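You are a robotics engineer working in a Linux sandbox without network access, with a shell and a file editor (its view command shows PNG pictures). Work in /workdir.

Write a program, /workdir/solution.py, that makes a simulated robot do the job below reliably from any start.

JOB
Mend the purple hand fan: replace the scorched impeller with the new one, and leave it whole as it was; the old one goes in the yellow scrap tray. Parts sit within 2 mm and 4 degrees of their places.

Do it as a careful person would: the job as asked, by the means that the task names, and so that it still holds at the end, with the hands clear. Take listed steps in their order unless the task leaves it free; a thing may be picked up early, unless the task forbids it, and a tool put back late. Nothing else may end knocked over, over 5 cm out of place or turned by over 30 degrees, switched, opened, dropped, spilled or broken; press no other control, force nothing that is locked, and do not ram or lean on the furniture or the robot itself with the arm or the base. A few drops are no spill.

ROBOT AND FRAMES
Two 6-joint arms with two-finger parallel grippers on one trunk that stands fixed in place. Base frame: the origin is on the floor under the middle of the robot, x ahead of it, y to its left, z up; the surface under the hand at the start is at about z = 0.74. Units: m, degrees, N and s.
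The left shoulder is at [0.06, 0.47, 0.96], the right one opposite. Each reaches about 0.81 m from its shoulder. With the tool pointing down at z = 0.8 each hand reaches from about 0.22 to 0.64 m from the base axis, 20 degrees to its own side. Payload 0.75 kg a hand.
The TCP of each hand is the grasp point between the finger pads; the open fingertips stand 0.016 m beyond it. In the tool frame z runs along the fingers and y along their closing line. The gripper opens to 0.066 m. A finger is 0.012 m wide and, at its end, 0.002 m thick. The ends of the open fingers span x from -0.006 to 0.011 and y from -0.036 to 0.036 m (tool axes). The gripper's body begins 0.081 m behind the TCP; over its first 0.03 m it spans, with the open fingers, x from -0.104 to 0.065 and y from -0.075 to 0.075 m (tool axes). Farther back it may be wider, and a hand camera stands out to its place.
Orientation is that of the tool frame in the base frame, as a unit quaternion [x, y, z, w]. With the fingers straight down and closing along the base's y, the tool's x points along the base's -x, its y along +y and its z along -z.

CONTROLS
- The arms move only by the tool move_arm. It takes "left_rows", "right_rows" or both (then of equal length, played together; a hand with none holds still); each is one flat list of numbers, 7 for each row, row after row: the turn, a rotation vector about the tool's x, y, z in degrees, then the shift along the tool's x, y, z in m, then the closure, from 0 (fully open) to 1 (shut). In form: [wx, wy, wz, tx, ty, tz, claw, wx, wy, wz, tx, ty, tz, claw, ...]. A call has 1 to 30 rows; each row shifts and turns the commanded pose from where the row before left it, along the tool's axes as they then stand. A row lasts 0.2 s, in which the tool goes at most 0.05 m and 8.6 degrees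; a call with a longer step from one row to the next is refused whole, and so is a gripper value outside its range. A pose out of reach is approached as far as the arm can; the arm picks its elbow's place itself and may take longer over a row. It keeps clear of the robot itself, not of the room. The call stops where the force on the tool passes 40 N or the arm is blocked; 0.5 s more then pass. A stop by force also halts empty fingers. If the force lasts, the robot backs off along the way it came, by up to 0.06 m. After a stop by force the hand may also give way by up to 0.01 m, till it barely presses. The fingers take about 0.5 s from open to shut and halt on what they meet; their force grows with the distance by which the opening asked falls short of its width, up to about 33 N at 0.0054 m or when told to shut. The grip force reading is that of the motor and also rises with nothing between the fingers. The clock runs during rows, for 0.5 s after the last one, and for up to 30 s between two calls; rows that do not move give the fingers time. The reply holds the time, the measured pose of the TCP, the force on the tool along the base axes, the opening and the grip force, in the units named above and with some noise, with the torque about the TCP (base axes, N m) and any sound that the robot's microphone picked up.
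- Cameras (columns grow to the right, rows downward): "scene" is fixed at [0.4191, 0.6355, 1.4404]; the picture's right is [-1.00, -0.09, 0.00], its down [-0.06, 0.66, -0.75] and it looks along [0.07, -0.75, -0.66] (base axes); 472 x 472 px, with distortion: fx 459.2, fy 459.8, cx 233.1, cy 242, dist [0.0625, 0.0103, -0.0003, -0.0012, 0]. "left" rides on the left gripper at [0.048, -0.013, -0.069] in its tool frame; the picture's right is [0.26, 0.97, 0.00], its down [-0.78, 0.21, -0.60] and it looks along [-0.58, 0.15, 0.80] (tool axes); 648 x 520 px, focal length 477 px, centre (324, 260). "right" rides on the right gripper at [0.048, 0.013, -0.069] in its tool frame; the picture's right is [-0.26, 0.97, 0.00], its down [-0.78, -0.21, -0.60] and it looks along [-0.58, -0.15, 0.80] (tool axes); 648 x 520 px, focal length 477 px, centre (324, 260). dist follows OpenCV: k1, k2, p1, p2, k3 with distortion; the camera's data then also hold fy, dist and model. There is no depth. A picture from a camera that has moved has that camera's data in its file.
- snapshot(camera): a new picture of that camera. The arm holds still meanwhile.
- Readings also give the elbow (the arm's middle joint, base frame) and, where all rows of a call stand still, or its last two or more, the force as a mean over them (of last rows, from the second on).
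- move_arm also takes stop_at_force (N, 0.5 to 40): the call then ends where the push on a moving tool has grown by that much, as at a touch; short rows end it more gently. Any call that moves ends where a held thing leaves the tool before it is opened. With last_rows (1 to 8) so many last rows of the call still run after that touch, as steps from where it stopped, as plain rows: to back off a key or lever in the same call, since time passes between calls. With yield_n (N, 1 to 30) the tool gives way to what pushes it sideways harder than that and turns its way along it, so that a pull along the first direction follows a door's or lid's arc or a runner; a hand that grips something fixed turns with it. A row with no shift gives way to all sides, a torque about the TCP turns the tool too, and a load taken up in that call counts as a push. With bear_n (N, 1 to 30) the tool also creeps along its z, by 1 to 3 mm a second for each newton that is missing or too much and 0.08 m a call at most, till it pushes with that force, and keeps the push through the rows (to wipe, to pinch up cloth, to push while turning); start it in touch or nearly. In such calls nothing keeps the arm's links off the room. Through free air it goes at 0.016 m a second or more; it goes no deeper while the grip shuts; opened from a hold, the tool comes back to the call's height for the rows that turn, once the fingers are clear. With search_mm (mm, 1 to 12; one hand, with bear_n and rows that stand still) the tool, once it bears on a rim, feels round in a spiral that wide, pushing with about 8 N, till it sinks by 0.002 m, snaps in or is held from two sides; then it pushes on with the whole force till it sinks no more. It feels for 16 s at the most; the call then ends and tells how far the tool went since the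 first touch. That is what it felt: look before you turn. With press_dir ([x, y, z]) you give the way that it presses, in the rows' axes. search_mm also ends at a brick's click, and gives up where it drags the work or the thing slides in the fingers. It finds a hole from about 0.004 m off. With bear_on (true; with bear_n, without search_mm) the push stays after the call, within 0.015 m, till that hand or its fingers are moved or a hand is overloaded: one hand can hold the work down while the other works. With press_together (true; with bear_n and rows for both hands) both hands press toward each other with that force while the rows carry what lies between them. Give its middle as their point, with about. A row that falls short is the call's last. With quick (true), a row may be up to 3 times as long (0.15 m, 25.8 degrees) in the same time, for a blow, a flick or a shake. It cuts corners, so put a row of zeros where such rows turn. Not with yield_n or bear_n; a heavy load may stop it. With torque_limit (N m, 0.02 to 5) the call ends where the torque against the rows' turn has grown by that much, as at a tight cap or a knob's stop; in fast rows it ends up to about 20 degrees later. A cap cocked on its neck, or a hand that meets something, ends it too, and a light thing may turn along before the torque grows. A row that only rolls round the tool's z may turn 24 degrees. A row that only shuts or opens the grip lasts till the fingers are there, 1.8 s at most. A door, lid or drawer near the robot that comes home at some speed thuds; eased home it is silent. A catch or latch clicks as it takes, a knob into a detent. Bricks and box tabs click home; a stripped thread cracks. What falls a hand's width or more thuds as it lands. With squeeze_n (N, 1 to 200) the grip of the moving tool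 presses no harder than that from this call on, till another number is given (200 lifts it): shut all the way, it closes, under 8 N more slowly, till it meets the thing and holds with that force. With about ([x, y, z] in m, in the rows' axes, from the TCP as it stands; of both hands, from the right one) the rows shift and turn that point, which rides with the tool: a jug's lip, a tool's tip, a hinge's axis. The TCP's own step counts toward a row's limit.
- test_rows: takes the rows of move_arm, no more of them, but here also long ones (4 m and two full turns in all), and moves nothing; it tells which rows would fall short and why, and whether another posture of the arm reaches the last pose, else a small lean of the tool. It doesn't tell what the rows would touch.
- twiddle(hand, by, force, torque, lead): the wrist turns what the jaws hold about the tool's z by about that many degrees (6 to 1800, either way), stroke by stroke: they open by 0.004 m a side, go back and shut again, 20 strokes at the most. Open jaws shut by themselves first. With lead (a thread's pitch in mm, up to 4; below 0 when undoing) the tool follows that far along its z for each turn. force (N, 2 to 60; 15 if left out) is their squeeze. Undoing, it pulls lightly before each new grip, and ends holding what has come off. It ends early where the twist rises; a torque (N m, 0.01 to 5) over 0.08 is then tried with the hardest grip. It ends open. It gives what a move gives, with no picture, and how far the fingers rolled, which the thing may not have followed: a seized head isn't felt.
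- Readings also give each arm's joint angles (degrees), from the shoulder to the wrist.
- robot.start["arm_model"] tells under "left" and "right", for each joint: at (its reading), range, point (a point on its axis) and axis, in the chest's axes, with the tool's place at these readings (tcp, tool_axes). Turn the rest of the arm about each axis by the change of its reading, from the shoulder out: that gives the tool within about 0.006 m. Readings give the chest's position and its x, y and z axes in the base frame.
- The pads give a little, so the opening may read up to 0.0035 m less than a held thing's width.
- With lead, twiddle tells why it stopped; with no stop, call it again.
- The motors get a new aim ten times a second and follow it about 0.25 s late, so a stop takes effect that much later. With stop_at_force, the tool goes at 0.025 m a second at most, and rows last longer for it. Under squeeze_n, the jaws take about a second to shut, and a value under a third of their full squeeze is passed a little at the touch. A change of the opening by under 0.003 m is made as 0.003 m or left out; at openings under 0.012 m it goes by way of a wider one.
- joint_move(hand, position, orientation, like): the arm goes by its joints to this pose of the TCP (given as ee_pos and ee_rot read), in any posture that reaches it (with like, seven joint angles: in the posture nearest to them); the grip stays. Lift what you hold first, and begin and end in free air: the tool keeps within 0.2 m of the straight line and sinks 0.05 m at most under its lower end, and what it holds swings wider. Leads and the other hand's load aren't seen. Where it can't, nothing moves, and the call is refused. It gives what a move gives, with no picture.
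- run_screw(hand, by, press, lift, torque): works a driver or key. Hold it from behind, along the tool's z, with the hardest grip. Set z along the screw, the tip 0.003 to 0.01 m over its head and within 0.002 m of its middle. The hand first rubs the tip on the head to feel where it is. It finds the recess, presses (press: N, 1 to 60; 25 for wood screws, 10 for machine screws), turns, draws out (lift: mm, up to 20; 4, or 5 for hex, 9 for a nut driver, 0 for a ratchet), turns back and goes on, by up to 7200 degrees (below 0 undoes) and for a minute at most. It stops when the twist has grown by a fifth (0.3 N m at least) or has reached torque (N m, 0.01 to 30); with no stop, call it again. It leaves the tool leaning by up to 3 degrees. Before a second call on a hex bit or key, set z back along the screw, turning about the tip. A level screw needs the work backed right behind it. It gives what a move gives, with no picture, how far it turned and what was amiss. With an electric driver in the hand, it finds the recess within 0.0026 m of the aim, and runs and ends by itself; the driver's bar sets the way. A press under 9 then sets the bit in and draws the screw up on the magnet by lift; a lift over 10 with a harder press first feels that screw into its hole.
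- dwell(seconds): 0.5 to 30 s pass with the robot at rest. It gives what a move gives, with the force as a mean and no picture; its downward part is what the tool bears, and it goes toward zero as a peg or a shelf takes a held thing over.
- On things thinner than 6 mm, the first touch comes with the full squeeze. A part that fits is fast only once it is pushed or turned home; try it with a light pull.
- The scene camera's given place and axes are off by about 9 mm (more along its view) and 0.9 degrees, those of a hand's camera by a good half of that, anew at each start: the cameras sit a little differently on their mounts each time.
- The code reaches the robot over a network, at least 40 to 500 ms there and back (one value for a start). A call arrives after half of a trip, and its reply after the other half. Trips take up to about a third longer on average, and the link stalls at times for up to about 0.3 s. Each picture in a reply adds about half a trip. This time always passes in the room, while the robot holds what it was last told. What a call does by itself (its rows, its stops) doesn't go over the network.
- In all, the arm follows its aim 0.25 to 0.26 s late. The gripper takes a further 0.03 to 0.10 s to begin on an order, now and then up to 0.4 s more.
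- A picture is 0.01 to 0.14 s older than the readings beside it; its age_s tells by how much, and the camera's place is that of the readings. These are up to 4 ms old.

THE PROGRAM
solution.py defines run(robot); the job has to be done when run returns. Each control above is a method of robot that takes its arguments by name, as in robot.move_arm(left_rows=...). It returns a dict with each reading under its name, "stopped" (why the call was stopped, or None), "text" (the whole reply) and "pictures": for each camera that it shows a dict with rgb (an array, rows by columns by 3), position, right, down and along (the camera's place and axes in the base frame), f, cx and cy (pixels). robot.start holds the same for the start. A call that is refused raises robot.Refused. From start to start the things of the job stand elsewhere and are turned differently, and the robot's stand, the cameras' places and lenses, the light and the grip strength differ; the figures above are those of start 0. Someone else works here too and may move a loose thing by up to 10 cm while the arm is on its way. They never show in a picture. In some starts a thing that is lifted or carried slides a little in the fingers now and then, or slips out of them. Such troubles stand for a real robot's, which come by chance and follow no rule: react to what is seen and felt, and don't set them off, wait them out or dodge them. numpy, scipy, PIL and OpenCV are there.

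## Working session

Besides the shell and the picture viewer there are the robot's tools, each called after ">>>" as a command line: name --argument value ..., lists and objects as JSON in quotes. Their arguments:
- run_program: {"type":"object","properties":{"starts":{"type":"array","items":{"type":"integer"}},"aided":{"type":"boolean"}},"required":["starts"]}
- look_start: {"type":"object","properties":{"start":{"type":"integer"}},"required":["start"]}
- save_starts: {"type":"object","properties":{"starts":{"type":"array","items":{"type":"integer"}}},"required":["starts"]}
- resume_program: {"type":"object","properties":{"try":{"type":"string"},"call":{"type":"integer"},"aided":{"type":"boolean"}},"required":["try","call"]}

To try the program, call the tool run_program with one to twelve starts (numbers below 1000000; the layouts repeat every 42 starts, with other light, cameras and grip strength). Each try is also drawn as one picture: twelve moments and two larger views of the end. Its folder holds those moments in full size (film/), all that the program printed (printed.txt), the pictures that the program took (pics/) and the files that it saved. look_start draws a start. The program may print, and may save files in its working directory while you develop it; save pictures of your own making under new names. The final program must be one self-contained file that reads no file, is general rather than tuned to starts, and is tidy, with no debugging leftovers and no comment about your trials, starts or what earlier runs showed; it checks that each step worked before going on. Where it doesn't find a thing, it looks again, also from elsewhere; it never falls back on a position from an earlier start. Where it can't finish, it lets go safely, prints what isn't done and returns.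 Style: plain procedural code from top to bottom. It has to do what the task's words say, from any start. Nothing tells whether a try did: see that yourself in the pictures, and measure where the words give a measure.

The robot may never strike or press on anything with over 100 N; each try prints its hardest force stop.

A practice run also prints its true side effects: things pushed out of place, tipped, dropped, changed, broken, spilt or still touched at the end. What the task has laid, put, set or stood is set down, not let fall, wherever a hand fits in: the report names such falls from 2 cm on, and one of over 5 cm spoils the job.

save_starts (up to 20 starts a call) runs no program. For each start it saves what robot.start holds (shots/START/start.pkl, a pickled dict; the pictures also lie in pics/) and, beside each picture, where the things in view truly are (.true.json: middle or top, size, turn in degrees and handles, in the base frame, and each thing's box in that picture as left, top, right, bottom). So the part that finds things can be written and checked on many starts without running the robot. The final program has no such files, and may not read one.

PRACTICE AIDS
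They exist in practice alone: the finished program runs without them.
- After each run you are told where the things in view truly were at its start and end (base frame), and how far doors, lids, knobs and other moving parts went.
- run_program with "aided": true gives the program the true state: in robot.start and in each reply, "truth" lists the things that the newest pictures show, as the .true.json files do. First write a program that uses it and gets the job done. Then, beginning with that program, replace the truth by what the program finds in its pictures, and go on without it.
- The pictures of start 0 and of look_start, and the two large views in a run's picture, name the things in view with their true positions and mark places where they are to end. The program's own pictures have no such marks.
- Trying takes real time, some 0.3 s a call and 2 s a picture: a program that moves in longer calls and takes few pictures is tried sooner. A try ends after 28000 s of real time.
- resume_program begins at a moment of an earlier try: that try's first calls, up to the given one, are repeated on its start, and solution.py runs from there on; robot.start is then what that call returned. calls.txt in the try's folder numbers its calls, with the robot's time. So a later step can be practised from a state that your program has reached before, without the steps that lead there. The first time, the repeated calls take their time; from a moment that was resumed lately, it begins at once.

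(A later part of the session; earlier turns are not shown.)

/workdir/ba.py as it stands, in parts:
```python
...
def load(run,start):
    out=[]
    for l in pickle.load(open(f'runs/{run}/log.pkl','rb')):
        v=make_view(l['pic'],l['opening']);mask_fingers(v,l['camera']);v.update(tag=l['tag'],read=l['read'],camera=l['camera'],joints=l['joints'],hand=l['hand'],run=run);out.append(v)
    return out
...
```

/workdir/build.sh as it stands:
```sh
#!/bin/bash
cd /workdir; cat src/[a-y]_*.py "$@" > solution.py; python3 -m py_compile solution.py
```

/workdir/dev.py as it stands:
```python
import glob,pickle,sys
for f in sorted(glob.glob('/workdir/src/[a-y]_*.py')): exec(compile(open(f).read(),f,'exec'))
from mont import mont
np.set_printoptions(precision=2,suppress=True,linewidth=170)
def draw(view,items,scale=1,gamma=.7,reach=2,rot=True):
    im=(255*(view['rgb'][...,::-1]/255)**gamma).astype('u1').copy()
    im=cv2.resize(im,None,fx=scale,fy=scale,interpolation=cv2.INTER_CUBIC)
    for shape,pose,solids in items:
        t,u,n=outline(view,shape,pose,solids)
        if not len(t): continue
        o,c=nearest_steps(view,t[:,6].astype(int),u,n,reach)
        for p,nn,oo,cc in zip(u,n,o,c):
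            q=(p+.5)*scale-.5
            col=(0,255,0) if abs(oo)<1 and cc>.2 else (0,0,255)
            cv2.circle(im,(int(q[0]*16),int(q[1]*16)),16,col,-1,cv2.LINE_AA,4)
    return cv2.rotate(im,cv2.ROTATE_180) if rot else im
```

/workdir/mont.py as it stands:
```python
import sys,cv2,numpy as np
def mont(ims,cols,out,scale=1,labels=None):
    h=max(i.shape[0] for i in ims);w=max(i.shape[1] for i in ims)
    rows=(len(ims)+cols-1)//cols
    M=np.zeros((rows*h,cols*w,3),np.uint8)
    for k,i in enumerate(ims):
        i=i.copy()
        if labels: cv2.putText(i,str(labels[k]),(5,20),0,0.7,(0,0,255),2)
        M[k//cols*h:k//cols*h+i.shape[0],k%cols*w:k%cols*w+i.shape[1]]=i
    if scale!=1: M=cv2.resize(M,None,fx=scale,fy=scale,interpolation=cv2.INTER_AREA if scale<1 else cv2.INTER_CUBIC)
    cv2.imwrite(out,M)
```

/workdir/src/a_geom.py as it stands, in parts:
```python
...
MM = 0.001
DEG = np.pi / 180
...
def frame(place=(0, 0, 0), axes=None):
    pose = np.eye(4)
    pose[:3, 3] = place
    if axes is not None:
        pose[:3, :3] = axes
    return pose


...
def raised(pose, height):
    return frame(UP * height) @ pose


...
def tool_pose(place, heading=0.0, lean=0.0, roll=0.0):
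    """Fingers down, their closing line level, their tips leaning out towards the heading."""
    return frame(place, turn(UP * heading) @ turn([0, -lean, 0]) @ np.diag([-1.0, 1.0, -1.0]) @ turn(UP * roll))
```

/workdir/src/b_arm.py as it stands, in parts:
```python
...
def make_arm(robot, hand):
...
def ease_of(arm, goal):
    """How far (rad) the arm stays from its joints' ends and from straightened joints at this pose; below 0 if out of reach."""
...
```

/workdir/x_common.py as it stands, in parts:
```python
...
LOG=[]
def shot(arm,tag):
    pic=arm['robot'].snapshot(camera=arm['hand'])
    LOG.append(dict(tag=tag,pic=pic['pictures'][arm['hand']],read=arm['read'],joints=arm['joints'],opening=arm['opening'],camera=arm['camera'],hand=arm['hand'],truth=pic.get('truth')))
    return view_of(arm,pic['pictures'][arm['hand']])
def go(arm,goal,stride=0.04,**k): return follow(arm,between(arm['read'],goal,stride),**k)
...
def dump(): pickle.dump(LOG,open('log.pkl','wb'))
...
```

View /workdir/v/a.png

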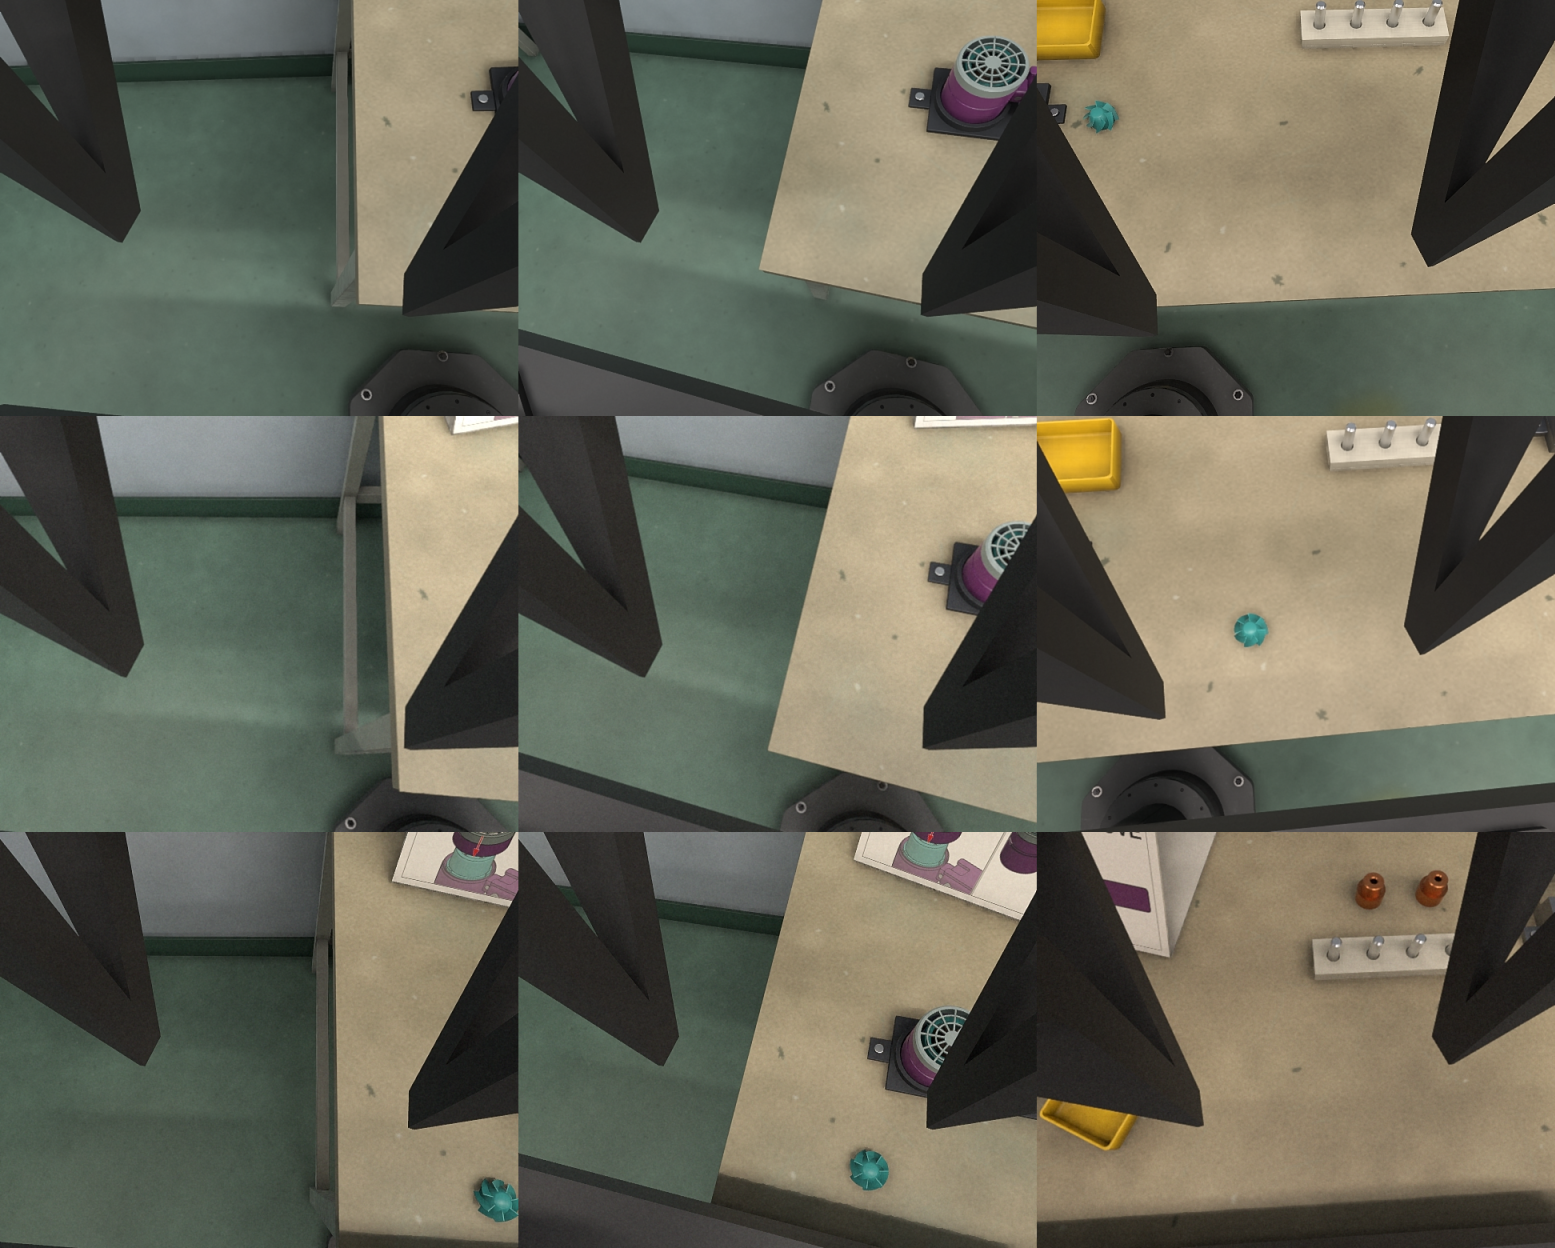

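```bash
cd /workdir; cat > x3.py <<'E'
tip=frame([-.0031,0,-.016])
def poses(s,c):
    P=[tool_pose([.25,y*s,1.0],-15*DEG*s,-8*DEG) for y in(.22,.04)]
    if c is None: return P
    if s>0: return [tool_pose(c+np.array(p)*MM,-45*DEG,5*DEG) for p in((-80,-20,170),(0,50,170))]+[tool_pose(c+np.array((0,0,82))*MM,-45*DEG,15*DEG)@tip]
    return [tool_pose(c+np.array((-60,-150,170))*MM,50*DEG,15*DEG)]
home=lambda s:tool_pose([.28,.36*s,1.0])
def run(robot):
  try:
    L=make_arm(robot,'left');R=make_arm(robot,'right')
    go(L,home(1))
    for g in poses(-1,None)[::-1]: go(R,g);shot(R,'sv')
    go(R,home(-1))
    for g in poses(1,None): go(L,g);shot(L,'sv')
    c=[t for l in LOG for t in l['truth'] if t['name']=='rear cup'][0]['centre'];c=np.r_[c[:2],.74]
    for g in poses(1,c): go(L,g);shot(L,'mid')
    go(L,raised(L['read'],.1));go(L,home(1))
    for g in poses(-1,c): go(R,g);shot(R,'mid')
  finally: dump()
E
./build.sh x_common.py x3.py; cat > t7.py <<'E'
from dev import *
exec(open('x3.py').read())
class R:pass
r=R();r.start=pickle.load(open(f'shots/0/start.pkl','rb'));A={1:make_arm(r,'left'),-1:make_arm(r,'right')}
for s in A:
    print([round(ease_of(A[s],g)/DEG) for g in poses(s,None)+[home(s)]])
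    for c in((.355,.195),(.505,.095),(.455,.045),(.405,-.005),(.455,.195),(.505,.145),(.355,.045)):print(c,[round(ease_of(A[s],g)/DEG) for g in poses(s,np.r_[c,.74])])
E
python3 t7.py
```

```text
[42, 31, 48]
(0.355, 0.195) [44, 45, 20]
(0.505, 0.095) [34, 30, 27]
(0.455, 0.045) [32, 32, 27]
(0.405, -0.005) [28, 31, 26]
(0.455, 0.195) [49, 50, 28]
(0.505, 0.145) [41, 37, 33]
(0.355, 0.045) [42, 46, 33]
[42, 31, 48]
(0.355, 0.195) [34]
(0.505, 0.095) [35]
(0.455, 0.045) [41]
(0.405, -0.005) [35]
(0.455, 0.195) [22]
(0.505, 0.145) [25]
(0.355, 0.045) [36]
```

>>> run_program --starts '[1,4,7,9,11,24,25,29]' --aided true

```text
start 1: the program ran to its end; ended at 29 s after 20 calls; force stops 0; side effects: none; picture: runs/011_start1/film.png
truly, at the start (base frame, m): air duct middle [0.455, 0.095, 0.792], turned -90.0 degrees; new impeller middle [0.495, -0.203, 0.747], turned 137.0 degrees; rear cup middle [0.455, 0.095, 0.796], turned -90.0 degrees; scorched impeller middle [0.455, 0.095, 0.791], turned -90.0 degrees; yellow scrap tray top [0.57, -0.055, 0.744], turned -90.0 degrees; rejected hand fan middle [0.455, 0.038, 0.768], turned -90.0 degrees; yellow scrap tray middle [0.57, -0.055, 0.752], turned -90.0 degrees; guide pillar middle [0.56, -0.378, 0.766], turned -90.0 degrees
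truly, at the end (base frame, m): air duct middle [0.455, 0.095, 0.792], turned -90.0 degrees; new impeller middle [0.495, -0.203, 0.747], turned 137.0 degrees; rear cup middle [0.455, 0.095, 0.796], turned -90.0 degrees; scorched impeller middle [0.455, 0.095, 0.791], turned -90.0 degrees; yellow scrap tray top [0.57, -0.055, 0.744], turned -90.0 degrees; rejected hand fan middle [0.455, 0.038, 0.768], turned -90.0 degrees; yellow scrap tray middle [0.57, -0.055, 0.752], turned -90.0 degrees; hand fan leaflet middle [0.759, -0.069, 0.873], turned -101.0 degrees; guide pillar middle [0.56, -0.378, 0.766], turned -90.0 degrees; guide pillar middle [0.56, -0.423, 0.766], turned -90.0 degrees

start 4: the program ran to its end; ended at 27 s after 20 calls; force stops 0; side effects: none; picture: runs/011_start4/film.png
truly, at the start (base frame, m): air duct middle [0.505, 0.095, 0.792], turned -90.0 degrees; new impeller middle [0.498, -0.121, 0.747], turned 156.0 degrees; rear cup middle [0.505, 0.095, 0.796], turned -90.0 degrees; scorched impeller middle [0.505, 0.095, 0.791], turned -90.0 degrees; yellow scrap tray top [0.62, -0.055, 0.744], turned -90.0 degrees; rejected hand fan middle [0.505, 0.038, 0.768], turned -90.0 degrees
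truly, at the end (base frame, m): air duct middle [0.505, 0.095, 0.792], turned -90.0 degrees; new impeller middle [0.498, -0.121, 0.747], turned 156.0 degrees; rear cup middle [0.505, 0.095, 0.796], turned -90.0 degrees; scorched impeller middle [0.505, 0.095, 0.791], turned -90.0 degrees; yellow scrap tray top [0.62, -0.055, 0.744], turned -90.0 degrees; rejected hand fan middle [0.505, 0.038, 0.768], turned -90.0 degrees; yellow scrap tray middle [0.62, -0.055, 0.752], turned -90.0 degrees; guide pillar middle [0.61, -0.377, 0.766], turned -90.0 degrees; hand fan leaflet middle [0.827, 0.008, 0.873], turned -102.0 degrees; guide pillar middle [0.61, -0.422, 0.766], turned -90.0 degrees

start 7: the program ran to its end; ended at 24 s after 20 calls; force stops 0; side effects: none; picture: runs/011_start7/film.png
truly, at the start (base frame, m): air duct middle [0.455, 0.145, 0.792], turned -90.0 degrees; new impeller middle [0.495, 0.252, 0.747], turned 121.0 degrees; rear cup middle [0.455, 0.145, 0.796], turned -90.0 degrees; scorched impeller middle [0.455, 0.145, 0.791], turned -90.0 degrees; yellow scrap tray top [0.57, -0.005, 0.744], turned -90.0 degrees; rejected hand fan middle [0.455, 0.088, 0.768], turned -90.0 degrees; yellow scrap tray middle [0.57, -0.005, 0.752], turned -90.0 degrees; guide pillar middle [0.56, -0.328, 0.766], turned -90.0 degrees
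truly, at the end (base frame, m): air duct middle [0.455, 0.145, 0.792], turned -90.0 degrees; new impeller middle [0.495, 0.252, 0.747], turned 121.0 degrees; rear cup middle [0.455, 0.145, 0.796], turned -90.0 degrees; scorched impeller middle [0.455, 0.145, 0.791], turned -90.0 degrees; yellow scrap tray top [0.57, -0.005, 0.744], turned -90.0 degrees; rejected hand fan middle [0.455, 0.088, 0.768], turned -90.0 degrees; yellow scrap tray middle [0.57, -0.005, 0.752], turned -90.0 degrees; guide pillar middle [0.56, -0.328, 0.766], turned -90.0 degrees; hand fan leaflet middle [0.815, 0.048, 0.873], turned -102.0 degrees; guide pillar middle [0.56, -0.373, 0.766], turned -90.0 degrees

start 9: the program ran to its end; ended at 26 s after 20 calls; force stops 0; side effects: none; picture: runs/011_start9/film.png
truly, at the start (base frame, m): air duct middle [0.455, 0.045, 0.792], turned -90.0 degrees; new impeller middle [0.358, -0.166, 0.747], turned -164.0 degrees; rear cup middle [0.455, 0.045, 0.796], turned -90.0 degrees; yellow scrap tray top [0.344, 0.02, 0.744], turned -9.0 degrees; rejected hand fan middle [0.455, -0.012, 0.768], turned -90.0 degrees; yellow scrap tray middle [0.344, 0.02, 0.752], turned -9.0 degrees; hand fan leaflet middle [0.675, -0.088, 0.873], turned -111.0 degrees
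truly, at the end (base frame, m): air duct middle [0.455, 0.045, 0.792], turned -90.0 degrees; new impeller middle [0.358, -0.166, 0.747], turned -164.0 degrees; rear cup middle [0.455, 0.045, 0.796], turned -90.0 degrees; scorched impeller middle [0.455, 0.045, 0.791], turned -90.0 degrees; yellow scrap tray top [0.344, 0.02, 0.744], turned -9.0 degrees; rejected hand fan middle [0.455, -0.012, 0.768], turned -90.0 degrees; yellow scrap tray middle [0.344, 0.02, 0.752], turned -9.0 degrees; hand fan leaflet middle [0.675, -0.088, 0.873], turned -111.0 degrees

start 11: the program ran to its end; ended at 28 s after 20 calls; force stops 0; side effects: none; picture: runs/011_start11/film.png
truly, at the start (base frame, m): air duct middle [0.405, 0.145, 0.792], turned -90.0 degrees; new impeller middle [0.237, 0.1, 0.747], turned 102.0 degrees; rear cup middle [0.405, 0.145, 0.796], turned -90.0 degrees; scorched impeller middle [0.405, 0.145, 0.791], turned -90.0 degrees; yellow scrap tray top [0.52, -0.005, 0.744], turned -90.0 degrees; rejected hand fan middle [0.405, 0.088, 0.768], turned -90.0 degrees; yellow scrap tray middle [0.52, -0.005, 0.752], turned -90.0 degrees; guide pillar middle [0.51, -0.328, 0.766], turned -90.0 degrees; hand fan leaflet middle [0.687, 0.075, 0.873], turned -90.0 degrees; guide pillar middle [0.51, -0.373, 0.766], turned -90.0 degrees
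truly, at the end (base frame, m): air duct middle [0.405, 0.145, 0.792], turned -90.0 degrees; new impeller middle [0.237, 0.1, 0.747], turned 102.0 degrees; rear cup middle [0.405, 0.145, 0.796], turned -90.0 degrees; scorched impeller middle [0.405, 0.145, 0.791], turned -90.0 degrees; yellow scrap tray top [0.52, -0.005, 0.744], turned -90.0 degrees; rejected hand fan middle [0.405, 0.088, 0.768], turned -90.0 degrees; yellow scrap tray middle [0.52, -0.005, 0.752], turned -90.0 degrees; hand fan leaflet middle [0.687, 0.075, 0.873], turned -90.0 degrees; guide pillar middle [0.51, -0.328, 0.766], turned -90.0 degrees; guide pillar middle [0.51, -0.373, 0.766], turned -90.0 degrees

start 24: the program ran to its end; ended at 23 s after 20 calls; force stops 0; side effects: none; picture: runs/011_start24/film.png
truly, at the start (base frame, m): air duct middle [0.355, 0.095, 0.792], turned -90.0 degrees; new impeller middle [0.236, 0.139, 0.747], turned 63.0 degrees; rear cup middle [0.355, 0.095, 0.796], turned -90.0 degrees; scorched impeller middle [0.355, 0.095, 0.791], turned -90.0 degrees; yellow scrap tray top [0.328, -0.138, 0.744], turned 152.0 degrees; yellow scrap tray middle [0.328, -0.138, 0.752], turned 152.0 degrees; rejected hand fan middle [0.355, 0.038, 0.768], turned -90.0 degrees; hand fan leaflet middle [0.624, -0.017, 0.873], turned -106.0 degrees
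truly, at the end (base frame, m): air duct middle [0.355, 0.095, 0.792], turned -90.0 degrees; new impeller middle [0.236, 0.139, 0.747], turned 63.0 degrees; rear cup middle [0.355, 0.095, 0.796], turned -90.0 degrees; scorched impeller middle [0.355, 0.095, 0.791], turned -90.0 degrees; yellow scrap tray top [0.328, -0.138, 0.744], turned 152.0 degrees; yellow scrap tray middle [0.328, -0.138, 0.752], turned 152.0 degrees; rejected hand fan middle [0.355, 0.038, 0.768], turned -90.0 degrees; hand fan leaflet middle [0.624, -0.017, 0.873], turned -106.0 degrees

start 25: the program ran to its end; ended at 26 s after 20 calls; force stops 0; side effects: none; picture: runs/011_start25/film.png
truly, at the start (base frame, m): air duct middle [0.455, 0.045, 0.792], turned -90.0 degrees; new impeller middle [0.548, -0.038, 0.747], turned -102.0 degrees; rear cup middle [0.455, 0.045, 0.796], turned -90.0 degrees; scorched impeller middle [0.455, 0.045, 0.791], turned -90.0 degrees; yellow scrap tray top [0.321, -0.052, 0.744], turned -92.0 degrees; yellow scrap tray middle [0.321, -0.052, 0.752], turned -92.0 degrees; rejected hand fan middle [0.455, -0.012, 0.768], turned -90.0 degrees; hand fan leaflet middle [0.702, -0.08, 0.873], turned -90.0 degrees
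truly, at the end (base frame, m): air duct middle [0.455, 0.045, 0.792], turned -90.0 degrees; new impeller middle [0.548, -0.038, 0.747], turned -102.0 degrees; rear cup middle [0.455, 0.045, 0.796], turned -90.0 degrees; scorched impeller middle [0.455, 0.045, 0.791], turned -90.0 degrees; yellow scrap tray top [0.321, -0.052, 0.744], turned -92.0 degrees; rejected hand fan middle [0.455, -0.012, 0.768], turned -90.0 degrees; yellow scrap tray middle [0.321, -0.052, 0.752], turned -92.0 degrees; hand fan leaflet middle [0.702, -0.08, 0.873], turned -90.0 degrees; guide pillar middle [0.56, -0.428, 0.766], turned -90.0 degrees; guide pillar middle [0.56, -0.473, 0.766], turned -90.0 degrees; pillar block middle [0.56, -0.495, 0.748], turned -90.0 degrees

start 29: the program ran to its end; ended at 24 s after 20 calls; force stops 0; side effects: none; picture: runs/011_start29/film.png
truly, at the start (base frame, m): air duct middle [0.405, -0.005, 0.792], turned -90.0 degrees; new impeller middle [0.307, 0.071, 0.747], turned 137.0 degrees; rear cup middle [0.405, -0.005, 0.796], turned -90.0 degrees; scorched impeller middle [0.405, -0.005, 0.791], turned -90.0 degrees; yellow scrap tray top [0.52, -0.155, 0.744], turned -90.0 degrees; rejected hand fan middle [0.405, -0.062, 0.768], turned -90.0 degrees; yellow scrap tray middle [0.52, -0.155, 0.752], turned -90.0 degrees; hand fan leaflet middle [0.702, -0.066, 0.873], turned -96.0 degrees
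truly, at the end (base frame, m): air duct middle [0.405, -0.005, 0.792], turned -90.0 degrees; new impeller middle [0.307, 0.071, 0.747], turned 137.0 degrees; rear cup middle [0.405, -0.005, 0.796], turned -90.0 degrees; scorched impeller middle [0.405, -0.005, 0.791], turned -90.0 degrees; yellow scrap tray top [0.52, -0.155, 0.744], turned -90.0 degrees; rejected hand fan middle [0.405, -0.062, 0.768], turned -90.0 degrees; yellow scrap tray middle [0.52, -0.155, 0.752], turned -90.0 degrees; hand fan leaflet middle [0.702, -0.066, 0.873], turned -96.0 degrees
```

```bash
cd /workdir; cat > t7.py <<'E'
from dev import *
ims=[]
for s in(4,24):
    L=pickle.load(open(f'runs/011_start{s}/log.pkl','rb'))
    ims+=[cv2.rotate(l['pic']['rgb'][...,::-1].copy(),cv2.ROTATE_180) for l in L]
mont(ims,4,'v/a.png',.65)
E
python3 t7.py
```

```text
(no output)
```

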